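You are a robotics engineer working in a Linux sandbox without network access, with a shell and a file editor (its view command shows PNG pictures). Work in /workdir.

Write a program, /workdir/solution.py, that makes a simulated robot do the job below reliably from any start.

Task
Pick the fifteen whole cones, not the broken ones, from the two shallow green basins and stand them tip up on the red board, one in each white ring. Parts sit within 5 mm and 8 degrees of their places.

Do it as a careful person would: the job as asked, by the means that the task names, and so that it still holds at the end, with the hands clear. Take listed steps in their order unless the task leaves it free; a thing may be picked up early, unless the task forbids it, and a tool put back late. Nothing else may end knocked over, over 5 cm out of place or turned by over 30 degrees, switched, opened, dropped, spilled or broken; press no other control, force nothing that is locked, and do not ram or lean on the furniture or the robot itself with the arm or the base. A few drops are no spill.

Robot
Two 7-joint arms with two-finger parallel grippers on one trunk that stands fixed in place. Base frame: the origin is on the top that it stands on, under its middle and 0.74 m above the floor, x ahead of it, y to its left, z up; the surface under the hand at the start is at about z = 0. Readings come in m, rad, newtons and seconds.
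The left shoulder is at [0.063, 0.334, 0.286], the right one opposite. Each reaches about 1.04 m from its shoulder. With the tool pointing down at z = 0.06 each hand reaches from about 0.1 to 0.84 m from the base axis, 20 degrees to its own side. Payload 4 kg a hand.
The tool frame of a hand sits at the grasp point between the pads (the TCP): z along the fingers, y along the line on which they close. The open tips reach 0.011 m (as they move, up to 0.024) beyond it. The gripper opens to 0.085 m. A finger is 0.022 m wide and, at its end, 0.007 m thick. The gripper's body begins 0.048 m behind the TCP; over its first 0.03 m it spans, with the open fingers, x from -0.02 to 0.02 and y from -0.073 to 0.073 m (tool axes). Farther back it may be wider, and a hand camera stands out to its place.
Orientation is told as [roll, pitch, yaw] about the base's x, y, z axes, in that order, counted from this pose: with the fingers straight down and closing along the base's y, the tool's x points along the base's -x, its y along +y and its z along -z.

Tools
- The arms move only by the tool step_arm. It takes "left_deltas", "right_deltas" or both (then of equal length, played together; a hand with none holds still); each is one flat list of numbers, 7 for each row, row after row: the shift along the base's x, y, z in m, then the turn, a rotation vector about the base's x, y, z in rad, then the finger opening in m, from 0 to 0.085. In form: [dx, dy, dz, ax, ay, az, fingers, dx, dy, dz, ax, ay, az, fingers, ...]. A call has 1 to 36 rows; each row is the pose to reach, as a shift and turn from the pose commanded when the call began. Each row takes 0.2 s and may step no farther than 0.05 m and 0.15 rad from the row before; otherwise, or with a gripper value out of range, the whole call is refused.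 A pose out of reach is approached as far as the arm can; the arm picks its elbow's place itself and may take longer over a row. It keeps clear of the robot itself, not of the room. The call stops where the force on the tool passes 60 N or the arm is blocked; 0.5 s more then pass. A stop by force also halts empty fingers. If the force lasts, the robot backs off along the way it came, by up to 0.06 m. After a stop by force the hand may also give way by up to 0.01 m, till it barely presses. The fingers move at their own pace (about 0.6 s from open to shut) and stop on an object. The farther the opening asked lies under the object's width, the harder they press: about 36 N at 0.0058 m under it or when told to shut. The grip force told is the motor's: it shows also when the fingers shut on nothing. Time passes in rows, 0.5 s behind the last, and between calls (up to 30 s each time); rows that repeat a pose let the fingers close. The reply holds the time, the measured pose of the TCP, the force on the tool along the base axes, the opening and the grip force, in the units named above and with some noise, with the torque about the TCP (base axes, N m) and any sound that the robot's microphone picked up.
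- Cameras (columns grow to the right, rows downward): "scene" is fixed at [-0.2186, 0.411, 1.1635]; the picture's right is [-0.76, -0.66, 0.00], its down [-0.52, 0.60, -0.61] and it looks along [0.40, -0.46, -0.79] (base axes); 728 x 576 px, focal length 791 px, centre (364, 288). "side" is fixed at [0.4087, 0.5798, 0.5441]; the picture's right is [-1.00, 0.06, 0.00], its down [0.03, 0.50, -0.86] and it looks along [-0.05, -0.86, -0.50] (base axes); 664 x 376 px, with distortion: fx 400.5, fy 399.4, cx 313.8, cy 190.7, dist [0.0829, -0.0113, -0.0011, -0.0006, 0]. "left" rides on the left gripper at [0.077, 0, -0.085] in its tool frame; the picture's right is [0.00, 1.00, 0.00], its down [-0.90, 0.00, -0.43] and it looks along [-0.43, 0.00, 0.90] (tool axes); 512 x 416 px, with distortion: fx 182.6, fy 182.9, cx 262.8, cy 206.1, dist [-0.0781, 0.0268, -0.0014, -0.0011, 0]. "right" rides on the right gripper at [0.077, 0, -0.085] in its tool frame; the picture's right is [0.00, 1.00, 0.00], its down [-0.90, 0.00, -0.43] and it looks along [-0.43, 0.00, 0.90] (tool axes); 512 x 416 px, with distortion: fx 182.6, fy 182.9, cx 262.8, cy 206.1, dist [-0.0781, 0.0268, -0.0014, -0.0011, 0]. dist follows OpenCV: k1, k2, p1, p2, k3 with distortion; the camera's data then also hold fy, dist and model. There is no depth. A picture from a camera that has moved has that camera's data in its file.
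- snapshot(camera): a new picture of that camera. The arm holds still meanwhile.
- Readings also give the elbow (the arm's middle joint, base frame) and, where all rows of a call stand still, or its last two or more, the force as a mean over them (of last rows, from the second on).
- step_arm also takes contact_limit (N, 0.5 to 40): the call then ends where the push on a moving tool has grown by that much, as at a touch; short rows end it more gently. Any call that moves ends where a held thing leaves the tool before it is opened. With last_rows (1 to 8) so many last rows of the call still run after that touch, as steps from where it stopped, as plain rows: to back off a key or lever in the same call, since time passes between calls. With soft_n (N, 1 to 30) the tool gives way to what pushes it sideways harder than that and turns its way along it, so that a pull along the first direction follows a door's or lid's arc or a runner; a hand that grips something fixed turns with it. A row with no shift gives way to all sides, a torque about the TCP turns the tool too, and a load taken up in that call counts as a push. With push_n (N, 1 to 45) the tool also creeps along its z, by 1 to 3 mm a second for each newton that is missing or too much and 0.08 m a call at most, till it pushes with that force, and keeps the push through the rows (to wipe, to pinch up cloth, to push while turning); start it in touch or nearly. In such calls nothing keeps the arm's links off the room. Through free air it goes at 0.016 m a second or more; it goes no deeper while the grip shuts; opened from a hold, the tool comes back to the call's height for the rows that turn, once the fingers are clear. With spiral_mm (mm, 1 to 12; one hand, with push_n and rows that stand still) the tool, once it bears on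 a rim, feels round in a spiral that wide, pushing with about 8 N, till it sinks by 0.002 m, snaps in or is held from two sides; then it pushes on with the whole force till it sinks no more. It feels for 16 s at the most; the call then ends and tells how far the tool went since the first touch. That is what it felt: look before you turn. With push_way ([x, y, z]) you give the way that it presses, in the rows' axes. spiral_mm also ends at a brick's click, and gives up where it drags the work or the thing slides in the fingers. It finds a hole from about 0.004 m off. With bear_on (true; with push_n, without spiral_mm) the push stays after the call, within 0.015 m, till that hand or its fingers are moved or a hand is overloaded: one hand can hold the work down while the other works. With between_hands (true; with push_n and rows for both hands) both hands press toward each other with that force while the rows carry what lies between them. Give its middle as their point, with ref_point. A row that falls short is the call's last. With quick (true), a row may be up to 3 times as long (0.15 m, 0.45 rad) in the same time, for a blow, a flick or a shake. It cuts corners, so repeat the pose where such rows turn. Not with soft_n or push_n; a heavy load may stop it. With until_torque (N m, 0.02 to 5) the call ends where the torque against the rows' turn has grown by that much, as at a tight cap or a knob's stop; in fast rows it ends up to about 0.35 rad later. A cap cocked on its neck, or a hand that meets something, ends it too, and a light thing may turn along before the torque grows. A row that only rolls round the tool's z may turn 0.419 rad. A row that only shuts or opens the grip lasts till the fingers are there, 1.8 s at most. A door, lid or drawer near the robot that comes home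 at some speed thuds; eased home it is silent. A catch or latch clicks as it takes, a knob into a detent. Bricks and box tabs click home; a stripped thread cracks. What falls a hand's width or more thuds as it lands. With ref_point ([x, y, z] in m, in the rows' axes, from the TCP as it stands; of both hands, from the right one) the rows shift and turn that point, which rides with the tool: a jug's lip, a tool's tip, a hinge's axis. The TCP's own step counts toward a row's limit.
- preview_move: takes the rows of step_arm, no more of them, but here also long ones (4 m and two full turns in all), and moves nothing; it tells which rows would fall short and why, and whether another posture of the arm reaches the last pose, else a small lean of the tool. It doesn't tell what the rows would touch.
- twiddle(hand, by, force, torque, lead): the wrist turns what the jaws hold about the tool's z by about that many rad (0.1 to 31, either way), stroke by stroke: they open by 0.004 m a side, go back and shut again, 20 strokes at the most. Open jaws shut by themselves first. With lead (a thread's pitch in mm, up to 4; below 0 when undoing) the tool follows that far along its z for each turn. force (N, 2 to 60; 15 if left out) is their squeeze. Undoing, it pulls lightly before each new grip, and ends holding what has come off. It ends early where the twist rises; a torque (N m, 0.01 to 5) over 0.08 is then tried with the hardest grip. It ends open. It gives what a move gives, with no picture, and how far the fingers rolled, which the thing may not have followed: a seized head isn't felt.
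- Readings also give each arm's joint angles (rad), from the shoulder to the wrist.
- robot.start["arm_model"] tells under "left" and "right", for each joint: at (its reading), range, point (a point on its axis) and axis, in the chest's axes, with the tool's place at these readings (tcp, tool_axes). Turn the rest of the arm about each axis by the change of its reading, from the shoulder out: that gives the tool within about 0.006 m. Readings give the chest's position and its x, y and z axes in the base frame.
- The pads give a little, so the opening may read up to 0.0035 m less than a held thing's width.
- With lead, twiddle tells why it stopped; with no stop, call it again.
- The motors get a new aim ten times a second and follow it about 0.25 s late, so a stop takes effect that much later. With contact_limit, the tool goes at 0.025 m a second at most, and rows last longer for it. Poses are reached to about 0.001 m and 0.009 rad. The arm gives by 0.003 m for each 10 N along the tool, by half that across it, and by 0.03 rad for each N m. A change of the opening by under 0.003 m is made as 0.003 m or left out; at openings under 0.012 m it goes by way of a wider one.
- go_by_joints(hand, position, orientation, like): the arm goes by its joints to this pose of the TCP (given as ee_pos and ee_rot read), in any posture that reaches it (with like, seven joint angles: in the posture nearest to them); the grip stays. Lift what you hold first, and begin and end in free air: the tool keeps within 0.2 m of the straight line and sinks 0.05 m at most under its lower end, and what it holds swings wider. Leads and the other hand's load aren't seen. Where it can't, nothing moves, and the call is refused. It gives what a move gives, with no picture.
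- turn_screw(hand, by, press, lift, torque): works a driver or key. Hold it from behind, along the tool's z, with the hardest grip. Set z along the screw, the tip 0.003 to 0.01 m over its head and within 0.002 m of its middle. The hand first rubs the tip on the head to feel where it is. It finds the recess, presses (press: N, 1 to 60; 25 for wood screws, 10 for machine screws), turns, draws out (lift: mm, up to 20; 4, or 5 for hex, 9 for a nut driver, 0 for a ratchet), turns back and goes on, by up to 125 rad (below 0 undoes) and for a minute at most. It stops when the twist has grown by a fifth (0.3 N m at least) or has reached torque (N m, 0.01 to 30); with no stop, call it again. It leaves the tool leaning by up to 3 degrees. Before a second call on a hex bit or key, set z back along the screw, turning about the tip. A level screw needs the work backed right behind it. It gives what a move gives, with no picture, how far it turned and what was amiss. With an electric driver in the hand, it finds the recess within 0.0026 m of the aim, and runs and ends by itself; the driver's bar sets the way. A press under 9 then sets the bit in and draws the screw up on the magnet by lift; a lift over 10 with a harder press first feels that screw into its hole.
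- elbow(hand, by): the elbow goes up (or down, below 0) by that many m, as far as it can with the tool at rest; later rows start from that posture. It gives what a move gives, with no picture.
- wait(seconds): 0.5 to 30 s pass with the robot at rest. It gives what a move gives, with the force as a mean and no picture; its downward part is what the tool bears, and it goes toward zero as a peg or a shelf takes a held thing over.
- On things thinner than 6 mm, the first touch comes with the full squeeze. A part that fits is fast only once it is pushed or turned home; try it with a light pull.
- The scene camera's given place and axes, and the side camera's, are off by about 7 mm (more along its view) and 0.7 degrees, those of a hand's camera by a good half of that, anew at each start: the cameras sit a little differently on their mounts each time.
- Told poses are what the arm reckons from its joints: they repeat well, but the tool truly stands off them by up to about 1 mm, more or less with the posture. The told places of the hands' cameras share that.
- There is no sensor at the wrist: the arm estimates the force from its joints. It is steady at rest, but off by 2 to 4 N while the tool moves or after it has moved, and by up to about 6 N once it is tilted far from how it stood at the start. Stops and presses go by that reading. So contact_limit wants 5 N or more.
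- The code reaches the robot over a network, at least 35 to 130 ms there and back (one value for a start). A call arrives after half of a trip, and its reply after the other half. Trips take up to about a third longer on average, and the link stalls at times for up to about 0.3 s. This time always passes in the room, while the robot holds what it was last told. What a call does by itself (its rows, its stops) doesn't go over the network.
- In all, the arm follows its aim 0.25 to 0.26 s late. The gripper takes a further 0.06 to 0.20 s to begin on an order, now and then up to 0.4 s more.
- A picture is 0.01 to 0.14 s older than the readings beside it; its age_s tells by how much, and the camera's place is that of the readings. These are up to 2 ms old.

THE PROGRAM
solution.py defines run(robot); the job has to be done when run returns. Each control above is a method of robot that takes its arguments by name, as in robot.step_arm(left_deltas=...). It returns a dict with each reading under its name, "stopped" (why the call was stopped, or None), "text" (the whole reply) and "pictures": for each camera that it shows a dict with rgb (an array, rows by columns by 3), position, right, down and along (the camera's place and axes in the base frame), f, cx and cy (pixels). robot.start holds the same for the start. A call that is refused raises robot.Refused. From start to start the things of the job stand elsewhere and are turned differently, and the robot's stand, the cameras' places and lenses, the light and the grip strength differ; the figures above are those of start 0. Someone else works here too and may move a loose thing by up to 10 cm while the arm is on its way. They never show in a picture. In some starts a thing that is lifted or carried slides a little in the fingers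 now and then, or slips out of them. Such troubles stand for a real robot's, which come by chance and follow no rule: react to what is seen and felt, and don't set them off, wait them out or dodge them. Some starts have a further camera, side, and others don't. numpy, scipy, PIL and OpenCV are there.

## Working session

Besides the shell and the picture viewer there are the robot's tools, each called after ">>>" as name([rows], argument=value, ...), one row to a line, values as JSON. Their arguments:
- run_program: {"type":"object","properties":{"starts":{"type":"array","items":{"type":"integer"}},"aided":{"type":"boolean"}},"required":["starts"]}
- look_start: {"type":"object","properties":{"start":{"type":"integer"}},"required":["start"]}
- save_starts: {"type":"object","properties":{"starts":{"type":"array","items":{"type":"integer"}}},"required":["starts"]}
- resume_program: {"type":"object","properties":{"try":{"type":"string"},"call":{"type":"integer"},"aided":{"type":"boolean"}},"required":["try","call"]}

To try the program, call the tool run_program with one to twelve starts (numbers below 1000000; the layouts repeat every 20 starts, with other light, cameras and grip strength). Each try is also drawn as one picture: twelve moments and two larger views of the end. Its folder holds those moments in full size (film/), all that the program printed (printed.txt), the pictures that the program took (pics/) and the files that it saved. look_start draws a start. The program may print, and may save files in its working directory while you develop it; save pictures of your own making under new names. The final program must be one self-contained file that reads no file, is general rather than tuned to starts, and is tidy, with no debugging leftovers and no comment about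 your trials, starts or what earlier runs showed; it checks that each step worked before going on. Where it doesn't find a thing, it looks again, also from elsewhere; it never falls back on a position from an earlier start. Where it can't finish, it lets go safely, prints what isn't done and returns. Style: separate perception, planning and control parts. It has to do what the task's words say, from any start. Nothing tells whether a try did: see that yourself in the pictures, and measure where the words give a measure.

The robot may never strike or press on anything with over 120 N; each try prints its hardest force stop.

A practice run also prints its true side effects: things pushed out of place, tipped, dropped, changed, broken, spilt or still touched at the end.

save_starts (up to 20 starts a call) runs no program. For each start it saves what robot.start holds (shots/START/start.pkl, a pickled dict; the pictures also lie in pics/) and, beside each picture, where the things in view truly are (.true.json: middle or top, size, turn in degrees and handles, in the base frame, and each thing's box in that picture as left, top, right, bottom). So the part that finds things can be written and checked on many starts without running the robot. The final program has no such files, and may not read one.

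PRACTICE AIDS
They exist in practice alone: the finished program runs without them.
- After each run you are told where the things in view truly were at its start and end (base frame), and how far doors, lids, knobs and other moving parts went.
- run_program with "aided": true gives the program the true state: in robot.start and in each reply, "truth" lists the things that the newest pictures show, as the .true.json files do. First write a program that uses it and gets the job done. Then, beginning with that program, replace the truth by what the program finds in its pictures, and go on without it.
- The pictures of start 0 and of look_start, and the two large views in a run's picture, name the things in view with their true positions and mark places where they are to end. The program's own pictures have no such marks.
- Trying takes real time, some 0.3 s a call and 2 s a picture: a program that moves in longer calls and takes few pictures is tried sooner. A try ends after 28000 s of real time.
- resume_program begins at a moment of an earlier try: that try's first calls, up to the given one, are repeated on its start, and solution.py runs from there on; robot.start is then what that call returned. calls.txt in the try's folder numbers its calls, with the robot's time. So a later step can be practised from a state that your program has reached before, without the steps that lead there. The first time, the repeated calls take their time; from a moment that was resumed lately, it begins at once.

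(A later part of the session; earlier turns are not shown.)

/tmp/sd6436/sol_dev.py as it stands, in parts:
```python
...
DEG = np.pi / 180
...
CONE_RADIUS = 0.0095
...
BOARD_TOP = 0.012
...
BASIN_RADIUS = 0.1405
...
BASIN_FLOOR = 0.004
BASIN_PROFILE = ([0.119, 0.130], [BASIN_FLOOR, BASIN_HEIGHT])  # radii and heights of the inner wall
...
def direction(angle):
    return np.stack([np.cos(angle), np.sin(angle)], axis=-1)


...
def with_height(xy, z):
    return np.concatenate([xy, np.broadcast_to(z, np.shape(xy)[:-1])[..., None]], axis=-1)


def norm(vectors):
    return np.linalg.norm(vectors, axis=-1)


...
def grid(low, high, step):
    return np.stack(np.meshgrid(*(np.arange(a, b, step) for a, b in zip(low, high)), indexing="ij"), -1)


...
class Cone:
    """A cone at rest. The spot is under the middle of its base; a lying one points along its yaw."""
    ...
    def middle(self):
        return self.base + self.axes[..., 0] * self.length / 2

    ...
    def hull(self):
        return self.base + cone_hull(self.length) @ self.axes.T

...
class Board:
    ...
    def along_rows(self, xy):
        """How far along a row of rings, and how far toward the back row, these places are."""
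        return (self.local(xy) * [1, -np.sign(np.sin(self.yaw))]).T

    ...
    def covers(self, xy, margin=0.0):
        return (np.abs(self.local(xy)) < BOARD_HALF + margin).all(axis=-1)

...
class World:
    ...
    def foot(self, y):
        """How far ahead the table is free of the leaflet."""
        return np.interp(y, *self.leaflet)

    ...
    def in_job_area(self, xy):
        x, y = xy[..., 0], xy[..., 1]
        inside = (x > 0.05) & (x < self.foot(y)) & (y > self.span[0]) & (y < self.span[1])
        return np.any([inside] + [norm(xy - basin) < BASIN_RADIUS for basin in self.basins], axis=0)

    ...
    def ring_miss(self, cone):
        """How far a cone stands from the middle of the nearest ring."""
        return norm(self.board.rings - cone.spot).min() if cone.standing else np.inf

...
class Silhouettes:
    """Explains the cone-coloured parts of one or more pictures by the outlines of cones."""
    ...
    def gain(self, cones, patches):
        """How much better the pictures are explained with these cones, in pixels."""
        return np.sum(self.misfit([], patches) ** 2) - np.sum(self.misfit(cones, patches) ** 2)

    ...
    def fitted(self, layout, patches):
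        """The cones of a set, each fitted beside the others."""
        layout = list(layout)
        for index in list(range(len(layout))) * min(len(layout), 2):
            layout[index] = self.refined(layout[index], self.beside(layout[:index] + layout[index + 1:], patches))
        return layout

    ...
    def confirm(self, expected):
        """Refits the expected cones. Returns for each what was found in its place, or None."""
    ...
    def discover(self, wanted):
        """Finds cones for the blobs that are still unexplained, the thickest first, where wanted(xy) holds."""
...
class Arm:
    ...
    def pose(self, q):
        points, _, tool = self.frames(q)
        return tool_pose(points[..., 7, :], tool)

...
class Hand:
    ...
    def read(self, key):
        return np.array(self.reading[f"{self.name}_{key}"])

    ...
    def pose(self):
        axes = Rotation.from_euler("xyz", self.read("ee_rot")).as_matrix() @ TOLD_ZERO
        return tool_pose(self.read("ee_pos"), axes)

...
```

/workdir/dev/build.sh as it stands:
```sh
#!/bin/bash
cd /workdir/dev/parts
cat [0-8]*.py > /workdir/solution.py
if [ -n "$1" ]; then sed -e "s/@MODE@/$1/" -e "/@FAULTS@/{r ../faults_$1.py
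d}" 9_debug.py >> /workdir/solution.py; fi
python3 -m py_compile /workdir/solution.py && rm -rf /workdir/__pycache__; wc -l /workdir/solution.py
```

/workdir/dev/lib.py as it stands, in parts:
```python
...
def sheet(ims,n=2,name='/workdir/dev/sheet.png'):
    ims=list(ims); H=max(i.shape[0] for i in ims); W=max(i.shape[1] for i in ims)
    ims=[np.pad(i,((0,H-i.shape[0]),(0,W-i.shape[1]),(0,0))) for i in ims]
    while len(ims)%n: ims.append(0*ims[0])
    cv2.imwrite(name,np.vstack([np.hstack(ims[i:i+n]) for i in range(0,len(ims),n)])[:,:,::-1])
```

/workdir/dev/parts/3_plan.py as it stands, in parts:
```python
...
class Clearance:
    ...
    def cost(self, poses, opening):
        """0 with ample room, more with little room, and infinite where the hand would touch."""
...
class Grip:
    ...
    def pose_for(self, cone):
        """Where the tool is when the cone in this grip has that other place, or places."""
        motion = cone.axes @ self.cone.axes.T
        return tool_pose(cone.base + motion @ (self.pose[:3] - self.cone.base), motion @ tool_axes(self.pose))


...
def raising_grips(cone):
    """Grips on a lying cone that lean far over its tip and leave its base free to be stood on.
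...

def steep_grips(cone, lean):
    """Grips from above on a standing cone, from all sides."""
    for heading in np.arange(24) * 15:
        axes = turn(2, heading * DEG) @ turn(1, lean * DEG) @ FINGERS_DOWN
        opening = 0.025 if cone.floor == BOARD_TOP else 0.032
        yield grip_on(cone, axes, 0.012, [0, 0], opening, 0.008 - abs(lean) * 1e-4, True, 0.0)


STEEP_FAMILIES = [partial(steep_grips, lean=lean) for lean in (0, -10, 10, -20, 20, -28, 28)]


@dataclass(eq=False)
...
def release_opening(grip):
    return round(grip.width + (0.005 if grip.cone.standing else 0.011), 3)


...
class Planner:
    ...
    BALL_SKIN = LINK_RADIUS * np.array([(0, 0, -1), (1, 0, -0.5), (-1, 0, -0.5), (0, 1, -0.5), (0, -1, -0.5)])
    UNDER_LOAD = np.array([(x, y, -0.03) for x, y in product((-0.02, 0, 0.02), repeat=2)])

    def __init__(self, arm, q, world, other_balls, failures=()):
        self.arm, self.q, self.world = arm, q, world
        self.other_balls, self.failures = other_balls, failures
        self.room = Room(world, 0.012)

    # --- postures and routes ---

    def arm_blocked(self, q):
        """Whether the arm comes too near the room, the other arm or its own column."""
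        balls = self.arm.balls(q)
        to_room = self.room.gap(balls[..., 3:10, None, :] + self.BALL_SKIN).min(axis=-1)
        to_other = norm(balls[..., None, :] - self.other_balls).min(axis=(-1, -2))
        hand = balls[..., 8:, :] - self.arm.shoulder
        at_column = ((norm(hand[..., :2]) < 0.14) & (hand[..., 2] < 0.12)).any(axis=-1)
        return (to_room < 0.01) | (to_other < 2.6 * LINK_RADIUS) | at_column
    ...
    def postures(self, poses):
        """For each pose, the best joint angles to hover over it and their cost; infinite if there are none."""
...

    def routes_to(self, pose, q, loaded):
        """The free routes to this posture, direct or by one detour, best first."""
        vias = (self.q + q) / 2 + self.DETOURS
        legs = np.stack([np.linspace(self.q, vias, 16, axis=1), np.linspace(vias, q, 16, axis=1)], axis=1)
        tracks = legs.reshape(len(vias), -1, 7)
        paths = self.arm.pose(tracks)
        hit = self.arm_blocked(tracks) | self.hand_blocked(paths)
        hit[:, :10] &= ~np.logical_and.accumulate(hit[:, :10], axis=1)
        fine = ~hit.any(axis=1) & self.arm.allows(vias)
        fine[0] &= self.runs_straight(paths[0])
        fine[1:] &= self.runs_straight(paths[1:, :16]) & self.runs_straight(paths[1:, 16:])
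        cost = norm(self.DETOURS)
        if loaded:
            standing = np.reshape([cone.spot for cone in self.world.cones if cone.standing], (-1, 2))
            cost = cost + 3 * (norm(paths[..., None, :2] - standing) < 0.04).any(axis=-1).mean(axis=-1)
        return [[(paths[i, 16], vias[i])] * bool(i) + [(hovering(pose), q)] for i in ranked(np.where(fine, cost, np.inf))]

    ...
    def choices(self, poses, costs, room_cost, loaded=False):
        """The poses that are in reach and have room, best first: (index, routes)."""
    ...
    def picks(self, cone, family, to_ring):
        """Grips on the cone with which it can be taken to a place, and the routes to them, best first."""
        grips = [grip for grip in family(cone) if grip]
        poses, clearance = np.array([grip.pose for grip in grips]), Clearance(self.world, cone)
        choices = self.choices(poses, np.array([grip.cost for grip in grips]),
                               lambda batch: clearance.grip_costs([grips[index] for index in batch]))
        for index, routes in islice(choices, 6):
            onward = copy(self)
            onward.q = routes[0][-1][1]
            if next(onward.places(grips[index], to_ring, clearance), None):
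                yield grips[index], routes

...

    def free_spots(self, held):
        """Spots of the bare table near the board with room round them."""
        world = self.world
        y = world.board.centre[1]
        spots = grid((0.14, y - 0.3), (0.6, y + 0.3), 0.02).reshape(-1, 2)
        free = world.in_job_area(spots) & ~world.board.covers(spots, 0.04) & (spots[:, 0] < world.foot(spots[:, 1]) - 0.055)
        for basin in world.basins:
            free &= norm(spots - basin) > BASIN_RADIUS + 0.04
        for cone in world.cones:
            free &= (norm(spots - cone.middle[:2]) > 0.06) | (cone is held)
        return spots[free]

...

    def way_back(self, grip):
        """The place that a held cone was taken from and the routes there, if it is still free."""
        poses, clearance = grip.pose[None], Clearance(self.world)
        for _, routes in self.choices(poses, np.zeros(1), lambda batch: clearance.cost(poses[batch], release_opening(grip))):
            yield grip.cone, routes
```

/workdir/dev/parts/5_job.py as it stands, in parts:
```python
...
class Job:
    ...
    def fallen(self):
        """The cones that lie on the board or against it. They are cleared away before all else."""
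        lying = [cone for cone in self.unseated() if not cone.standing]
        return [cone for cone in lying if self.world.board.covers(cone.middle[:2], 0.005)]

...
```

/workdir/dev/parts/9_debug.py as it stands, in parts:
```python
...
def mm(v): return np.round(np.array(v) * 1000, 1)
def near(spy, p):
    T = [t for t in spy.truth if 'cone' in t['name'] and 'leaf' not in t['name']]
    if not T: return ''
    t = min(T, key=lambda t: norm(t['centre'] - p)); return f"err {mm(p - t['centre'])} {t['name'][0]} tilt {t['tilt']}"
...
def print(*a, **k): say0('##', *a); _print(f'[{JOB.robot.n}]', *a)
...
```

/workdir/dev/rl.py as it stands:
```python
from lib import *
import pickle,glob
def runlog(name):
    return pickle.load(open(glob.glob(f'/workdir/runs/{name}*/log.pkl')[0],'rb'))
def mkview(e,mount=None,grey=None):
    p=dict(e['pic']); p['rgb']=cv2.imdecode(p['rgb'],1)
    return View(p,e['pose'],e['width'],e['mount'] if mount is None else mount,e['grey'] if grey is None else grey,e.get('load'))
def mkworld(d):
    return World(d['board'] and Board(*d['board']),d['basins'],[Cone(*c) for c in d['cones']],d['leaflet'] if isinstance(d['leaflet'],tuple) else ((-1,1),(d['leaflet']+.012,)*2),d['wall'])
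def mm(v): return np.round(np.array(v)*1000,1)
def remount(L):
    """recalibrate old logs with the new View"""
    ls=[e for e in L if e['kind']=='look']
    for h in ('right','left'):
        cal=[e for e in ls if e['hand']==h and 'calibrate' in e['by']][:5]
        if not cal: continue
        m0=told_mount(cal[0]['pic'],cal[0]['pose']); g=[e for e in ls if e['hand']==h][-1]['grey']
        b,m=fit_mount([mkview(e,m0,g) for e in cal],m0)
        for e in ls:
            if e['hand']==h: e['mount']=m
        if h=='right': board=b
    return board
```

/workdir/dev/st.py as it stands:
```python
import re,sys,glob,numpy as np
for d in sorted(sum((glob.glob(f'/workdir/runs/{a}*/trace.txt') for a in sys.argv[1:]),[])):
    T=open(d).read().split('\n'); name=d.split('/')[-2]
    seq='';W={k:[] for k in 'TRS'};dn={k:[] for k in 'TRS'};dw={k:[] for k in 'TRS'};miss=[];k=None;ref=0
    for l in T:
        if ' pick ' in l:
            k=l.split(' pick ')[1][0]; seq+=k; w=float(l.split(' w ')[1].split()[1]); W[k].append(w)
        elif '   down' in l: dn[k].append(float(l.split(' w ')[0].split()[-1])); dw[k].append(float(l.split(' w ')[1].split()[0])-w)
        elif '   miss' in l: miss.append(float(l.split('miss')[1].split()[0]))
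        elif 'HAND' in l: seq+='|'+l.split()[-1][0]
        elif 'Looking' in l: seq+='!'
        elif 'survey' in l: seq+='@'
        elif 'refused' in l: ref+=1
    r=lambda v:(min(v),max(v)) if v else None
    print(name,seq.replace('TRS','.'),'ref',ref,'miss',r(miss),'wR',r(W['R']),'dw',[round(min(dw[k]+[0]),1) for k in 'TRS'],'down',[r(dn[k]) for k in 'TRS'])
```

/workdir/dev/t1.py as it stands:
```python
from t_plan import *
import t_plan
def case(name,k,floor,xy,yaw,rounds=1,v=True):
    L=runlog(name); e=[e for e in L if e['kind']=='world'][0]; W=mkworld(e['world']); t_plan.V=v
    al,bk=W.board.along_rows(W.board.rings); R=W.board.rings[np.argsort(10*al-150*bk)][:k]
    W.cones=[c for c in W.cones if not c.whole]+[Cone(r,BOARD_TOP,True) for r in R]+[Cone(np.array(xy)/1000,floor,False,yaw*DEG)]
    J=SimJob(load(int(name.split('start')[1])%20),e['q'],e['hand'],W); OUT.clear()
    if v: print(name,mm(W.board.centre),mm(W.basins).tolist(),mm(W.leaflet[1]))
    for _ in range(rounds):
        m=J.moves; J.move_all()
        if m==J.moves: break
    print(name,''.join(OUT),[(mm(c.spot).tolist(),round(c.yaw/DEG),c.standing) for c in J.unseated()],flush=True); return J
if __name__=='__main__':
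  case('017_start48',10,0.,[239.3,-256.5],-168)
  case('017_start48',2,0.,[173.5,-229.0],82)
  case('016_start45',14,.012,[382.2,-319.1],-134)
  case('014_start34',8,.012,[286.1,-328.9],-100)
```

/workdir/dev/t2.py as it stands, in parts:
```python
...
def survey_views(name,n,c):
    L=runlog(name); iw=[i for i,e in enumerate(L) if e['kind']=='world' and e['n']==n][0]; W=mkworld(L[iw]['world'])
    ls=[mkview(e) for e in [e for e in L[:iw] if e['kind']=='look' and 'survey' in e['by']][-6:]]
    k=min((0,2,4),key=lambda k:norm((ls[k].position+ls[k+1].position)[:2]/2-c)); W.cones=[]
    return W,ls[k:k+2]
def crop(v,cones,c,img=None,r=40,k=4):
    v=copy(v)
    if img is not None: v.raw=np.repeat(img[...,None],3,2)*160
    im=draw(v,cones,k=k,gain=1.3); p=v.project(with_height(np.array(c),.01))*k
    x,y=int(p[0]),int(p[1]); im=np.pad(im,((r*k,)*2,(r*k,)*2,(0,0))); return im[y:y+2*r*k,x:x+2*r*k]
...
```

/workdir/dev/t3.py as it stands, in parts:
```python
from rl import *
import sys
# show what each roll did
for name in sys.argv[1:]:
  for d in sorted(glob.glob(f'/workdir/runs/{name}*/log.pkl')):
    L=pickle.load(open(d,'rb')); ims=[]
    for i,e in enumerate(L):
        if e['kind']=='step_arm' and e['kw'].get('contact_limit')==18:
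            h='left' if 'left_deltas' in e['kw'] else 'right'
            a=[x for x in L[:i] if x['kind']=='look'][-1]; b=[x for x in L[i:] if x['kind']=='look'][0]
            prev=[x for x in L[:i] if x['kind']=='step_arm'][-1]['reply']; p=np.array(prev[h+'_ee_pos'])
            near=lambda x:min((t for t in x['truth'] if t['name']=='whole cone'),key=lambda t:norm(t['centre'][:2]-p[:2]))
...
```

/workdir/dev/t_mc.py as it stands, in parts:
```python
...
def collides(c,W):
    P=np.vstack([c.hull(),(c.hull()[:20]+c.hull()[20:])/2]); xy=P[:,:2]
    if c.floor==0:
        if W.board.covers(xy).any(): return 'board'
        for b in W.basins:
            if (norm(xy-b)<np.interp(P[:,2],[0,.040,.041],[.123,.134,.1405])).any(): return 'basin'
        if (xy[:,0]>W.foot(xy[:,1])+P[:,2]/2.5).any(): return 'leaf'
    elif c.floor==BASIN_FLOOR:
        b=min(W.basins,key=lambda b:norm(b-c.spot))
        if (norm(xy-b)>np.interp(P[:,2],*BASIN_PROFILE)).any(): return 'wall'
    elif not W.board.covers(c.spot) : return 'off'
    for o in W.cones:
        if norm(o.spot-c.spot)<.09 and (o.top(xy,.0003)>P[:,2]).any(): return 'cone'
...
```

```bash
cd /workdir/dev; python3 - <<'E'
p='parts/3_plan.py'; s=open(p).read()
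a=s.index("    def free_spots"); b=s.index("    def way_back")
s=s[:a]+'''    def roomy(self, spots, held):
        """Those of the spots that have no other cone near them."""
        others = [cone.middle[:2] for cone in self.world.cones if cone is not held]
        return spots[(norm(spots[:, None] - np.reshape(others, (-1, 2))) > 0.06).all(axis=1)]

    def table_spots(self, held):
        """Spots of the bare table near the board with room round them, and their costs."""
        world, y = self.world, self.world.board.centre[1]
        spots = self.roomy(grid((0.14, y - 0.3), (0.6, y + 0.3), 0.02).reshape(-1, 2), held)
        free = world.in_job_area(spots) & ~world.board.covers(spots, 0.04)
        free &= spots[:, 0] < world.foot(spots[:, 1]) - 0.055
        spots = spots[free & (norm(spots[:, None] - world.basins) > BASIN_RADIUS + 0.04).all(axis=1)]
        unhandy = np.clip(np.abs(norm(spots - self.arm.shoulder[:2]) - 0.45) - 0.15, 0, None)
        return spots, 3 * norm(spots - held.spot) + 3 * norm(spots - world.board.centre) + 20 * unhandy

    def basin_spots(self, held):
        """Spots in the basins with room round them, and their costs."""
        spots = np.vstack([basin + 0.04 * direction(np.arange(8) * 45 * DEG) for basin in self.world.basins])
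        spots = self.roomy(spots, held)
        return spots, 3 * norm(spots - held.spot)

    def ring_spots(self, held):
        """The free rings and their costs: the far row is filled first, and a cone on the board stays near."""
        rings = self.world.board.rings
        others = np.reshape([cone.hull()[:, :2] for cone in self.world.cones if cone is not held], (-1, 2))
        rings = rings[(norm(rings[:, None] - others) > CONE_RADIUS + 0.008).all(axis=1)]
        along, back = self.world.board.along_rows(rings)
        return rings, 150 * norm(rings - held.spot) if held.floor == BOARD_TOP else 10 * along - 150 * back

    def places_among(self, spots, costs, floor, grip, clearance):
        """Places for a held cone at these spots and the routes there, best first.
        A cone is laid on the table only where it can be raised next."""
        source = grip.cone
        yaws = np.arange(24) * 15 * DEG + (self.world.board.yaw + source.yaw - grip.pose[3]) * (floor == BOARD_TOP)
        spots, yaws, costs = np.repeat(spots, 24, axis=0), np.tile(yaws, len(spots)), np.repeat(costs, 24)
        targets = Cone(spots - 0.02 * direction(yaws) * (not grip.upright), floor, grip.upright, yaws)
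        needs, to_raise = [(grip.pose_for(targets), release_opening(grip))], floor == 0 and not grip.upright
        if to_raise:
            raising = next(raising_grips(source))
            raising_poses = raising.pose_for(targets)
            raising_q, awkwardness = self.postures(raising_poses)
            needs.append((raising_poses, raising.opening))
            costs = costs + awkwardness

        def room_cost(batch):
            return sum(clearance.cost(poses[batch], opening) for poses, opening in needs)

        for index, routes in self.choices(needs[0][0], costs, room_cost, loaded=True):
            if not to_raise or self.after(routes).routes_to(raising_poses[index], raising_q[index]):
                yield replace(targets, spot=targets.spot[index], yaw=yaws[index]), routes

    def places(self, grip, to_ring, clearance):
        """Where to put a held cone down and the routes there, best first.
        A stray lying cone goes back into a basin if the table has no place for it."""
        if to_ring:
            yield from self.places_among(*self.ring_spots(grip.cone), BOARD_TOP, grip, clearance)
            return
        yield from self.places_among(*self.table_spots(grip.cone), 0.0, grip, clearance)
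        if not grip.upright and grip.cone.floor != BASIN_FLOOR:
            yield from self.places_among(*self.basin_spots(grip.cone), BASIN_FLOOR, grip, clearance)

'''+s[b:]
s=s.replace('''            onward = copy(self)
            onward.q = routes[0][-1][1]
            if next(onward.places(grips[index], to_ring, clearance), None):
''','''            if next(self.after(routes).places(grips[index], to_ring, clearance), None):
''')
s=s.replace('''    # --- postures and routes ---
''','''    def after(self, routes):
        """The planner for what follows once the arm has gone one of these routes."""
        onward = copy(self)
        onward.q = routes[0][-1][1]
        return onward

    # --- postures and routes ---
''')
s=s.replace("def routes_to(self, pose, q, loaded):","def routes_to(self, pose, q, loaded=False):")
open(p,'w').write(s)
p='parts/5_job.py'; s=open(p).read()
s=s.replace("return [cone for cone in lying if self.world.board.covers(cone.middle[:2], 0.005)]","return [cone for cone in lying if cone.floor == BOARD_TOP or self.world.board.covers(cone.middle[:2], 0.005)]")
open(p,'w').write(s)
p='t_mc.py'; s=open(p).read()
s=s.replace("np.interp(P[:,2],*BASIN_PROFILE)","np.interp(P[:,2],*BASIN_PROFILE[::-1])")
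open(p,'w').write(s)
p='t1.py'; s=open(p).read()
s=s.replace("rounds=1,v=True","rounds=4,v=False")
open(p,'w').write(s)
E
OMP_NUM_THREADS=1 python3 t1.py
```

```text
017_start48 |lTTRS []
017_start48 |lTTRS []
016_start45 SSSSSSS|l|r|l|r [([382.2, -319.1], -134, False), ([440.0, -419.7], 330, True), ([400.0, -99.7], 60, True), ([440.0, -479.7], 0, True), ([360.0, -419.7], 15, True), ([220.0, -139.7], 60, True), ([140.0, -99.7], 60, True), ([220.0, -199.7], 45, True)]
014_start34 SSSS|l|r|l|r [([286.1, -328.9], -100, False), ([420.0, -280.4], 15, True), ([420.0, -340.4], 15, True), ([420.0, -220.4], 15, True), ([420.0, -160.4], 60, True)]
```

```bash
cd /workdir/dev; python3 - <<'E'
p='parts/3_plan.py'; s=open(p).read()
s=s.replace('''def steep_grips(cone, lean):
    """Grips from above on a standing cone, from all sides."""''','''def steep_grips(cone, lean=0, aside=0.0):
    """Grips from above on a standing cone, from all sides. Set aside, they clear what the cone stands against."""''')
s=s.replace("0.012, [0, 0], opening,","0.012, [aside, 0], opening,")
s=s.replace('''STEEP_FAMILIES = [partial(steep_grips, lean=lean) for lean in (0, -10, 10, -20, 20, -28, 28)]
''','''STEEP_FAMILIES = [partial(steep_grips, lean=lean) for lean in (0, -10, 10, -20, 20, -28, 28)]
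STEEP_FAMILIES += [partial(steep_grips, aside=aside) for aside in (0.005, -0.005)]
''')
open(p,'w').write(s)
E
OMP_NUM_THREADS=1 python3 t1.py
```

```text
017_start48 |lTTRS []
017_start48 |lTTRS []
016_start45 SSTSSRS []
014_start34 SSSS|l|r|l|r [([286.1, -328.9], -100, False), ([420.0, -280.4], 15, True), ([420.0, -340.4], 15, True), ([420.0, -220.4], 15, True), ([420.0, -160.4], 60, True)]
```

```bash
cd /workdir; dev/build.sh stress
```

```text
1833 /workdir/solution.py
```

>>> run_program(starts=[67,69], aided=true)

```text
start 67: the program ran to its end; ended at 2305 s after 1085 calls; force stops 0; side effects: none; picture: runs/019_start67/film.png
truly, at the start (base frame, m): whole cone middle [0.207, 0.093, 0.01], turned -83.0 degrees; whole cone middle [0.172, -0.022, 0.01], turned -113.0 degrees; whole cone middle [0.241, -0.015, 0.01], turned -7.0 degrees; whole cone middle [0.247, -0.069, 0.01], turned 7.0 degrees; whole cone middle [0.261, 0.043, 0.01], turned 122.0 degrees; whole cone middle [0.27, 0.105, 0.01], turned -15.0 degrees; whole cone middle [0.319, 0.05, 0.01], turned -97.0 degrees; whole cone middle [0.312, -0.026, 0.01], turned 44.0 degrees; whole cone middle [0.232, -0.518, 0.01], turned -28.0 degrees; whole cone middle [0.212, -0.57, 0.01], turned 180.0 degrees; whole cone middle [0.283, -0.651, 0.01], turned 70.0 degrees; whole cone middle [0.287, -0.573, 0.01], turned 96.0 degrees; whole cone middle [0.367, -0.579, 0.01], turned 161.0 degrees; whole cone middle [0.288, -0.494, 0.01], turned -76.0 degrees; whole cone middle [0.337, -0.636, 0.01], turned 94.0 degrees; broken cone middle [0.341, -0.512, 0.012], turned 83.0 degrees
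truly, at the end (base frame, m): whole cone middle [0.305, -0.22, 0.033], turned 90.0 degrees; whole cone middle [0.385, -0.221, 0.033], turned -120.0 degrees; whole cone middle [0.385, -0.3, 0.033], turned 46.0 degrees; whole cone middle [0.386, -0.341, 0.033], turned 31.0 degrees; whole cone middle [0.345, -0.259, 0.033], turned 166.0 degrees; whole cone middle [0.345, -0.18, 0.033], turned 106.0 degrees; whole cone middle [0.346, -0.341, 0.033], turned -138.0 degrees; whole cone middle [0.385, -0.26, 0.033], turned 21.0 degrees; whole cone middle [0.384, -0.18, 0.033], turned 119.0 degrees; whole cone middle [0.345, -0.22, 0.033], turned -136.0 degrees; whole cone middle [0.305, -0.261, 0.033], turned 30.0 degrees; whole cone middle [0.303, -0.301, 0.033], turned 88.0 degrees; whole cone middle [0.345, -0.3, 0.033], turned 124.0 degrees; whole cone middle [0.305, -0.181, 0.033], turned -44.0 degrees; whole cone middle [0.306, -0.341, 0.033], turned -12.0 degrees; green cone tray middle [0.27, 0.49, 0.02], turned -90.0 degrees
[36] Looking again: the cone has slipped out of the fingers.
[94] Looking again: slipped (injected).
[131] Looking again: the cone has slipped out of the fingers.
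[169] Looking again: slipped (injected).
[277] Looking again: slipped (injected).
[486] Looking again: the cone has slipped out of the fingers.
[505] Looking again: a cone isn't where it should be.
[523] Looking again: a cone isn't where it should be.
[607] Looking again: the cone has slipped out of the fingers.
[674] Looking again: slipped (injected).
[704] Looking again: slipped (injected).
[748] Looking again: a cone isn't where it should be.
[779] Looking again: slipped (injected).
[836] Looking again: slipped (injected).
[897] Looking again: slipped (injected).
[1085] Done: all 15 whole cones stand in their rings.
[1085] real 1898 cpu 313 robot 2305.2 moves 62

start 69: the program ran to its end; ended at 3072 s after 2000 calls; force stops 0; side effects: none; picture: runs/019_start69/film.png
truly, at the start (base frame, m): whole cone middle [0.334, -0.001, 0.01], turned -110.0 degrees; whole cone middle [0.251, -0.087, 0.01], turned -140.0 degrees; whole cone middle [0.315, -0.112, 0.01], turned -34.0 degrees; whole cone middle [0.296, -0.163, 0.01], turned -20.0 degrees; whole cone middle [0.359, -0.069, 0.01], turned 95.0 degrees; whole cone middle [0.396, -0.019, 0.01], turned -42.0 degrees; whole cone middle [0.414, -0.09, 0.01], turned -124.0 degrees; whole cone middle [0.374, -0.154, 0.01], turned 17.0 degrees; whole cone middle [0.202, -0.693, 0.01], turned -16.0 degrees; whole cone middle [0.193, -0.748, 0.01], turned -168.0 degrees; whole cone middle [0.278, -0.813, 0.01], turned 82.0 degrees; whole cone middle [0.267, -0.736, 0.01], turned 108.0 degrees; whole cone middle [0.346, -0.725, 0.01], turned 173.0 degrees; whole cone middle [0.252, -0.658, 0.01], turned -65.0 degrees; whole cone middle [0.329, -0.787, 0.01], turned 106.0 degrees; shallow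 basin middle [0.33, -0.079, 0.021], turned 65.0 degrees
truly, at the end (base frame, m): whole cone middle [0.306, -0.449, 0.033], turned -123.0 degrees; whole cone middle [0.345, -0.449, 0.033], turned -49.0 degrees; whole cone middle [0.348, -0.188, 0.025], turned 95.0 degrees; whole cone middle [0.385, -0.489, 0.033], turned 48.0 degrees; whole cone middle [0.345, -0.369, 0.033], turned -54.0 degrees; whole cone middle [0.345, -0.33, 0.033], turned 165.0 degrees; whole cone middle [0.306, -0.409, 0.033], turned 72.0 degrees; whole cone middle [0.385, -0.45, 0.033], turned 61.0 degrees; whole cone middle [0.385, -0.329, 0.033], turned -32.0 degrees; whole cone middle [0.4, -0.652, 0.007], turned -31.0 degrees; whole cone middle [0.305, -0.49, 0.033], turned -152.0 degrees; whole cone middle [0.345, -0.49, 0.033], turned -150.0 degrees; whole cone middle [0.385, -0.369, 0.033], turned 94.0 degrees; whole cone middle [0.385, -0.41, 0.033], turned -29.0 degrees; whole cone middle [0.345, -0.41, 0.033], turned -14.0 degrees; ring board middle [0.345, -0.41, 0.006], turned -90.0 degrees
[52] Looking again: slipped (injected).
[171] Looking again: the cone has slipped out of the fingers.
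[300] Looking again: slipped (injected).
[443] Looking again: the cone has slipped out of the fingers.
[644] Looking again: the cone has slipped out of the fingers.
[896] Looking again: slipped (injected).
[1058] Looking again: slipped (injected).
[1243] Looking again: slipped (injected).
[1452] Looking again: the cone has slipped out of the fingers.
[2000] Not done: 2 of the 15 rings lacked a well-seated cone when last seen, and the board has not passed its final check.
[2000] real 2536 cpu 338 robot 3072.2 moves 50
```

```bash
cd /workdir; python3 dev/st.py 019; python3 dev/t3.py 019; grep -n "throw\|survey\|ROLL\|Looking" runs/019_start69/trace.txt | cut -c1-150; echo; grep -B3 -A3 "isn't where" runs/019_start67/trace.txt | cut -c1-170
```

```text
019_start67 |r@T!@.T!@TR!@TR!@.!@S.T....!@!@!@..!@.T!@S!@ST!@R!@.!@TTRT!@..SSRSRS@ ref 0 miss (0.3, 1.8) wR (14.4, 15.6) dw [0.0, -0.4, 0.0] down [(-0.8, 0.6), (-0.5, 2.0), (-0.5, 0.6)]
019_start69 |r@TR!@RS..T!@T!@RS!@..T!@...TR!@RST!@.TR!@..R!@.|l|r@|l|r@|l|r@|l|r ref 0 miss (0.4, 1.2) wR (14.5, 16.0) dw [0.0, 0.0, 0.0] down [(-0.4, 0.4), (-1.5, 1.7), (-0.8, 0.8)]
3:[29 47s] survey [ 345.1 -410. ] 89.9 [[268.3, -734.6], [329.8, -79.5]] [587.3 547.3] whole 15 broken 3 standing 0 []
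7:[49 108s] FAULT put throw
8:[49 108s]   throw R [ 455.  -367.9] [ 455.  -367.9]
9:## Looking again: slipped (injected).
10:[65 129s] survey [ 345.2 -409.9] 89.9 [[268.3, -734.9], [329.8, -79.2]] [587.5 547.5] whole 15 broken 3 standing 0 []
31:[168 359s] FAULT lifted throw
32:[168 359s]   throw T [ 326.7 -121.3] [ 316.1 -180.4]
33:## Looking again: the cone has slipped out of the fingers.
34:[183 378s] survey [ 344.7 -410.1] 89.8 [[268.1, -735.0], [329.8, -79.3]] [589.1 549.1] whole 14 broken 4 standing 3 [1.1, 1.5, 1.1]
36:[297 519s] FAULT put throw
37:[297 519s]   throw T [ 414.7 -237.2] [ 414.7 -237.2]
38:## Looking again: slipped (injected).
39:[313 538s] survey [ 345.1 -410.1] 89.8 [[268.6, -734.8], [329.8, -79.2]] [587.4 547.4] whole 14 broken 4 standing 3 [1.1, 1.5, 1.0]
43:[440 719s] FAULT lifted throw
44:[440 719s]   throw S [ 460.3 -309.4] [ 460.3 -309.4]
45:## Looking again: the cone has slipped out of the fingers.
46:[455 739s] survey [ 345. -410.] 89.8 [[268.3, -734.8], [329.7, -79.2]] [587.3 547.3] whole 14 broken 4 standing 3 [1.0, 1.5, 1.0]
62:[641 1029s] FAULT lifted throw
63:[641 1029s]   throw T [ 263.1 -722.4] [ 263.1 -722.4]
64:## Looking again: the cone has slipped out of the fingers.
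65:[656 1050s] survey [ 345.3 -410. ] 89.8 [[268.5, -735.2], [329.6, -79.1]] [587.6 547.6] whole 14 broken 4 standing 5 [1.1, 1.5, 1.0, 0.9, 0.9]
90:[893 1482s] FAULT put throw
91:[893 1482s]   throw R [ 450.2 -232.9] [ 450.2 -232.9]
92:## Looking again: slipped (injected).
93:[908 1501s] survey [ 344.6 -410. ] 89.8 [[268.1, -735.0], [329.8, -79.0]] [588.9 548.9] whole 13 broken 4 standing 8 [1.0, 1.0, 1.1, 1.3, 1.3, 1.0,
100:[1055 1721s] FAULT put throw
101:[1055 1721s]   throw T [ 461.8 -214. ] [ 334.4 -305.2]
102:## Looking again: slipped (injected).
103:[1070 1739s] survey [ 345.  -409.9] 89.9 [[268.3, -734.9], [329.8, -79.1]] [592.2 542.2] whole 14 broken 4 standing 9 [1.0, 1.0, 1.1, 0.7, 0.6, 0.
114:[1240 2000s] FAULT put throw
115:[1240 2000s]   throw R [ 407.2 -583.1] [ 407.2 -583.1]
116:## Looking again: slipped (injected).
117:[1256 2023s] survey [ 345.2 -410. ] 89.9 [[268.4, -734.8], [329.9, -79.1]] [592.3 542.3] whole 13 broken 4 standing 10 [1.1, 0.7, 1.5, 1.0, 1.1, 0
133:[1449 2358s] FAULT lifted throw
134:[1449 2358s]   throw R [ 478.9 -355.2] [ 353.7 -278.6]
135:## Looking again: the cone has slipped out of the fingers.
136:[1464 2377s] survey [ 344.9 -410. ] 90.0 [[268.0, -734.8], [329.8, -79.0]] [588.9 548.9] whole 13 broken 4 standing 12 [0.3, 0.9, 1.1, 0.9, 0.9, 0
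147:[1640 2655s] survey [ 344.9 -409.6] 90.0 [[268.4, -734.9], [330.3, -78.9]] [588.9 548.9] whole 13 broken 4 standing 13 [0.2, 0.8, 0.6, 1.1, 1.1, 1
150:[1764 2804s] survey [ 344.9 -409.8] 89.9 [[268.2, -734.7], [329.7, -79.1]] [589.1 549.1] whole 13 broken 4 standing 13 [0.3, 0.8, 0.6, 1.3, 1.1, 1
153:[1887 2952s] survey [ 345. -410.] 90.0 [[268.0, -734.7], [329.8, -79.2]] [589.1 549.1] whole 13 broken 4 standing 13 [0.9, 0.3, 0.5, 1.1, 1.2, 0.9

[483 996s]   throw S [ 461. -439.] [ 403.5 -273.3]
## Looking again: the cone has slipped out of the fingers.
[498 1015s] survey [ 345.  -260.2] 90.0 [[238.8, 20.9], [288.4, -572.5]] [538. 528.] whole 15 broken 3 standing 7 [1.6, 28.7, 1.3, 1.9, 0.8, 1.1, 0.4]
## Looking again: a cone isn't where it should be.
[517 1055s] survey [ 344.9 -260.1] 90.0 [[238.8, 21.0], [288.4, -572.8]] [538. 528.] whole 15 broken 3 standing 7 [28.8, 1.2, 1.5, 1.9, 0.9, 0.9, 0.4]
## Looking again: a cone isn't where it should be.
[535 1093s] survey [ 344.7 -259.9] 90.0 [[238.5, 21.0], [288.4, -572.6]] [537.7 527.7] whole 15 broken 3 standing 7 [0.3, 1.1, 0.7, 1.5, 28.9, 2.1, 1.7]
[544 1119s] r pick T [ 367.4 -579.1] [-19.   0.   0.] w 19.0 19.2 15.4 err [ 0.4 -0.1 -0.9] w tilt 99
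[547 1130s]    down [ 460.  -473.9] [90. -0.  0.] 0.6 w 19.2 15.6 [1.  1.2 1.1]
--
[737 1542s]    miss 0.4 err [ 0.1 -0.   0. ] w tilt 0
[742 1554s] r pick T [ 480.1 -474.6] [-47.   6.  -0.] w 19.0 19.6 15.9 err [ 0.1  0.4 -0.9] w tilt 99
[745 1565s]    down [ 465.2 -173.1] [-59.   6.  -0.] -0.2 w 19.6 16.0 [1.  1.8 0.1]
## Looking again: a cone isn't where it should be.
[760 1584s] survey [ 344.9 -259.9] 90.0 [[238.8, 21.0], [288.7, -572.7]] [538. 528.] whole 15 broken 3 standing 9 [28.9, 1.1, 1.3, 1.8, 1.2, 1.5, 0.6, 1.1, 0.4]
[773 1619s] r pick R [ 452.9 -162.5] [-70.   0. -58.] w 15.2 15.6 16.0 err [ 0.9  0.5 -0.9] w tilt 99
[776 1628s] FAULT put throw
```

```bash
cd /workdir/dev; export OMP_NUM_THREADS=1; cat > t5.py <<'E'
from t2 import *
import sys
# best pictures of a place: t5.py run nmin nmax x y [more...]
ims=[]; A=sys.argv[1:]
while A:
    name,n0,n1,x,y=A[:5]; A=A[5:]; L=runlog(name); c=np.array([float(x),float(y)])
    ls=[e for e in L if e['kind']=='look' and int(n0)<=e['n']<=int(n1)]
    ls=sorted(ls,key=lambda e:norm(mkview(e).position[:2]-c))[:4]
    for e in ls:
        v=mkview(e); W=mkworld(e['world']); nx=[w for w in L if w['kind']=='world' and w['n']>=e['n']]
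        C=W.cones if 'survey' not in e['by'] else mkworld(nx[0]['world']).cones
        print(name,e['n'],e['by'][-3:],mm(v.position-with_height(c,0)),[(mm(t['centre']).tolist(),t['tilt']) for t in e['truth'] if 'cone' in t['name'] and norm(t['centre'][:2]-c)<.03],[(mm(k.middle).tolist(),k.standing,k.whole) for k in C if norm(k.middle[:2]-c)<.03])
        ims.append(crop(v,C,c,r=34))
    while len(ims)%4: ims.append(ims[-1]*0)
sheet(ims,4)
E
python3 t5.py 019_start69 1640 1764 .348 -.188 019_start69 1640 1764 .4 -.652 019_start67 499 506 .365 -.24  019_start67 745 749 .465 -.173
```

```text
019_start69 1732 ['find_strays', 'views_of', 'view_of'] [ 65.8   0.9 285.5] [([348.0, -188.0, 25.0], 0)] [([348.3, -192.3, 11.5], False, False)]
019_start69 1730 ['find_strays', 'views_of', 'view_of'] [ 14.2 -68.4 285.1] [([348.0, -188.0, 25.0], 0)] [([348.3, -192.3, 11.5], False, False)]
019_start69 1692 ['find_strays', 'views_of', 'view_of'] [ 65.9 -30.5 285.8] [([348.0, -188.0, 25.0], 0)] [([348.3, -192.3, 11.5], False, False)]
019_start69 1728 ['find_strays', 'views_of', 'view_of'] [-66.1 -69.3 285.5] [([348.0, -188.0, 25.0], 0)] [([348.3, -192.3, 11.5], False, False)]
019_start69 1678 ['find_strays', 'views_of', 'view_of'] [ 35.4  -8.8 285.6] [([400.0, -652.0, 7.0], 99)] [([402.2, -652.0, 6.1], False, True)]
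019_start69 1676 ['find_strays', 'views_of', 'view_of'] [-46.1  -8.2 285.5] [([400.0, -652.0, 7.0], 99)] [([402.2, -652.0, 6.1], False, True)]
019_start69 1680 ['find_strays', 'views_of', 'view_of'] [ 49.6  14.5 285.3] [([400.0, -652.0, 7.0], 99)] [([401.5, -652.8, 6.1], False, True)]
019_start69 1686 ['find_strays', 'views_of', 'view_of'] [ 29.3  43.2 285.9] [([400.0, -652.0, 7.0], 99)] [([401.5, -652.8, 6.1], False, True)]
019_start67 500 ['find_strays', 'views_of', 'view_of'] [ 62.6 -79.2 278.9] [([385.0, -221.0, 33.0], 0), ([385.0, -259.0, 33.0], 0)] [([385.6, -259.6, 33.0], True, True), ([385.7, -221.0, 33.0], True, True)]
019_start67 505 ['carry_one', 'pick', 'recheck'] [119.6 -57.6 194.5] [([385.0, -221.0, 33.0], 0), ([385.0, -259.0, 33.0], 0)] [([385.6, -259.6, 33.0], True, True), ([385.7, -221.0, 33.0], True, True)]
019_start67 502 ['find_strays', 'views_of', 'view_of'] [143.  -78.5 278.6] [([385.0, -221.0, 33.0], 0), ([385.0, -259.0, 33.0], 0)] [([385.6, -259.6, 33.0], True, True), ([385.7, -221.0, 33.0], True, True)]
019_start67 748 ['g', 'put', 'recheck'] [ 30.9 -65.7 194.8] [([452.0, -163.0, 7.0], 99)] [([459.6, -159.3, 6.1], False, True)]
```

View /workdir/dev/sheet.png

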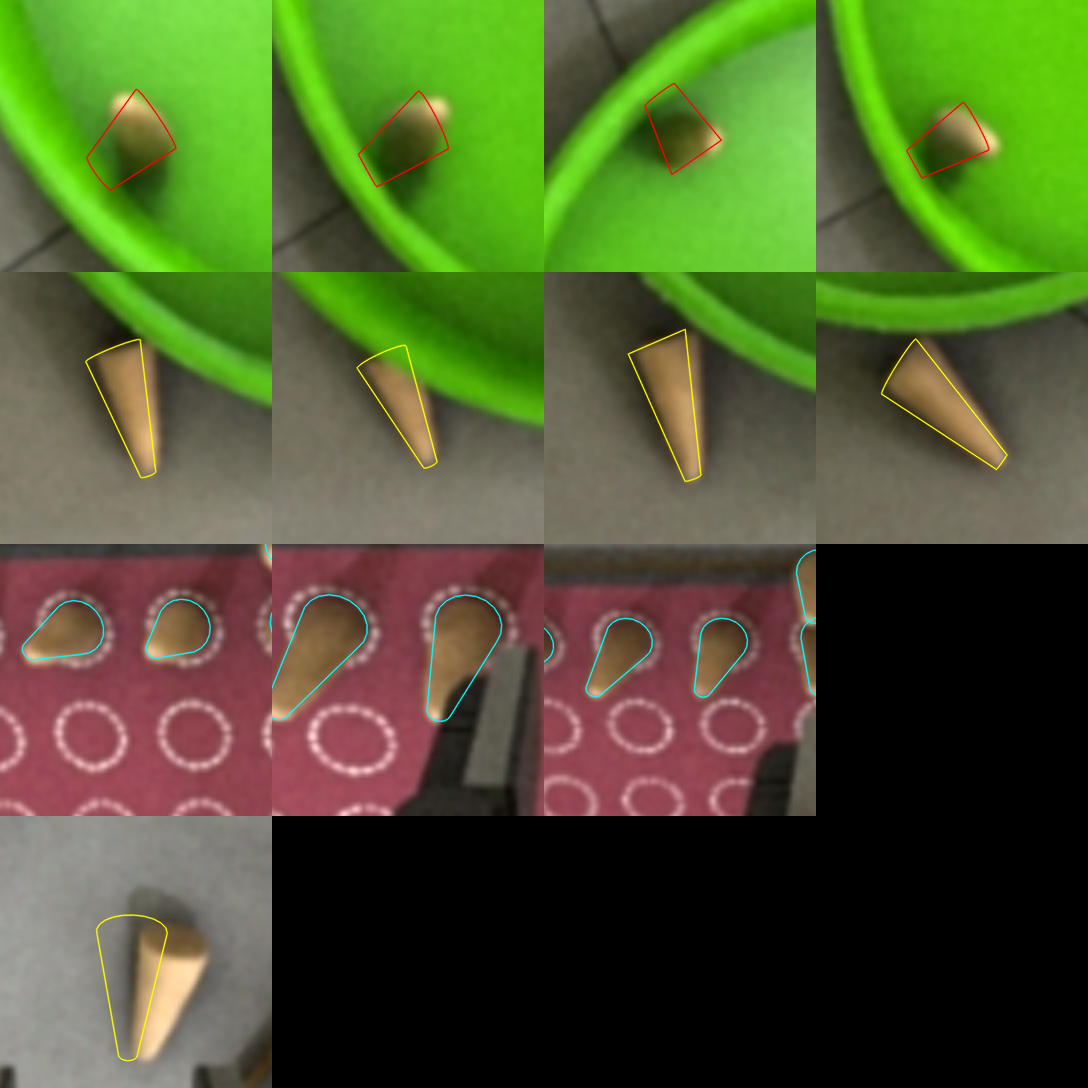

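```bash
cd /workdir/dev; export OMP_NUM_THREADS=1; cat > t4.py <<'E'
from t2 import *
ims=[]
L=runlog('019_start69'); c=np.array([.348,-.188])
for n in (1640,183,908):
    W,vs=survey_views('019_start69',n,c); S=Silhouettes(vs,W); f=S.best_of
    def spy(layouts,patches):
        r=f(layouts,patches); print([(''.join('S' if c.standing else 'w' if c.whole else 'b' for c in l),round(S.gain(S.fitted(l,patches),patches))) for l in layouts]); return r
    S.best_of=spy; C=S.discover(lambda xy:(norm(xy-c)<.04)); T=[Cone(c,.004,True)]
    for v,t in zip(vs,S.tan): ims+=[crop(v,T,c,r=30),crop(v,C,c,t,r=30)]
L=runlog('019_start67')
for n in (505,523):
    e=[e for e in L if e['kind']=='look' and e['n']==n][0]; W=mkworld(e['world']); v=mkview(e)
    k=[k for k in W.cones if k.standing and W.ring_miss(k)>.01][0]; c=k.spot; print(mm(c),k.floor,(e['pose'][3:]/DEG).round(),[(mm(t['centre']).tolist(),t['tilt']) for t in e['truth'] if 'cone' in t['name'] and norm(t['centre'][:2]-c)<.03])
    S=Silhouettes([v],W); F=S.confirm([o for o in W.cones if norm(o.middle[:2]-c)<.11]); print([(mm(a.spot).tolist(),b and mm(b.spot-a.spot).tolist()) for a,b in F.items()])
    ims+=[crop(v,W.cones,c,r=60,k=2),crop(v,[b for b in F.values() if b],c,S.tan[0]*S.usable[0]+.3*~S.usable[0],r=60,k=2)]
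sheet(ims,4)
E
python3 t4.py
```

```text
[('S', 183), ('b', 172), ('w', 136)]
[('S', 116), ('b', 113), ('w', 76)]
[('S', 109), ('b', 105), ('w', 67)]
[ 413.7 -299.6] 0.012 [-0.  0. -0.] [([385.0, -300.0, 33.0], 0), ([413.0, -299.0, 33.0], 0)]
[([386.3, -341.1], None), ([413.7, -299.6], [-5.9, 0.1]), ([386.3, -300.2], [-1.9, 0.3]), ([346.5, -341.4], None), ([385.6, -259.6], None), ([385.7, -221.0], None), ([461.4, -300.3], [-0.3, -0.0])]
[ 413.7 -299.5] 0.012 [15.  0.  0.] [([385.0, -300.0, 33.0], 0), ([413.0, -299.0, 33.0], 0)]
[([413.7, -299.5], [-5.7, -1.0]), ([386.1, -300.3], [-1.7, 0.6]), ([386.2, -341.0], None), ([346.4, -341.4], [-1.6, 1.2]), ([385.7, -259.6], None), ([385.5, -220.7], [-0.6, 0.2]), ([461.5, -300.6], [-0.2, 0.1])]
```

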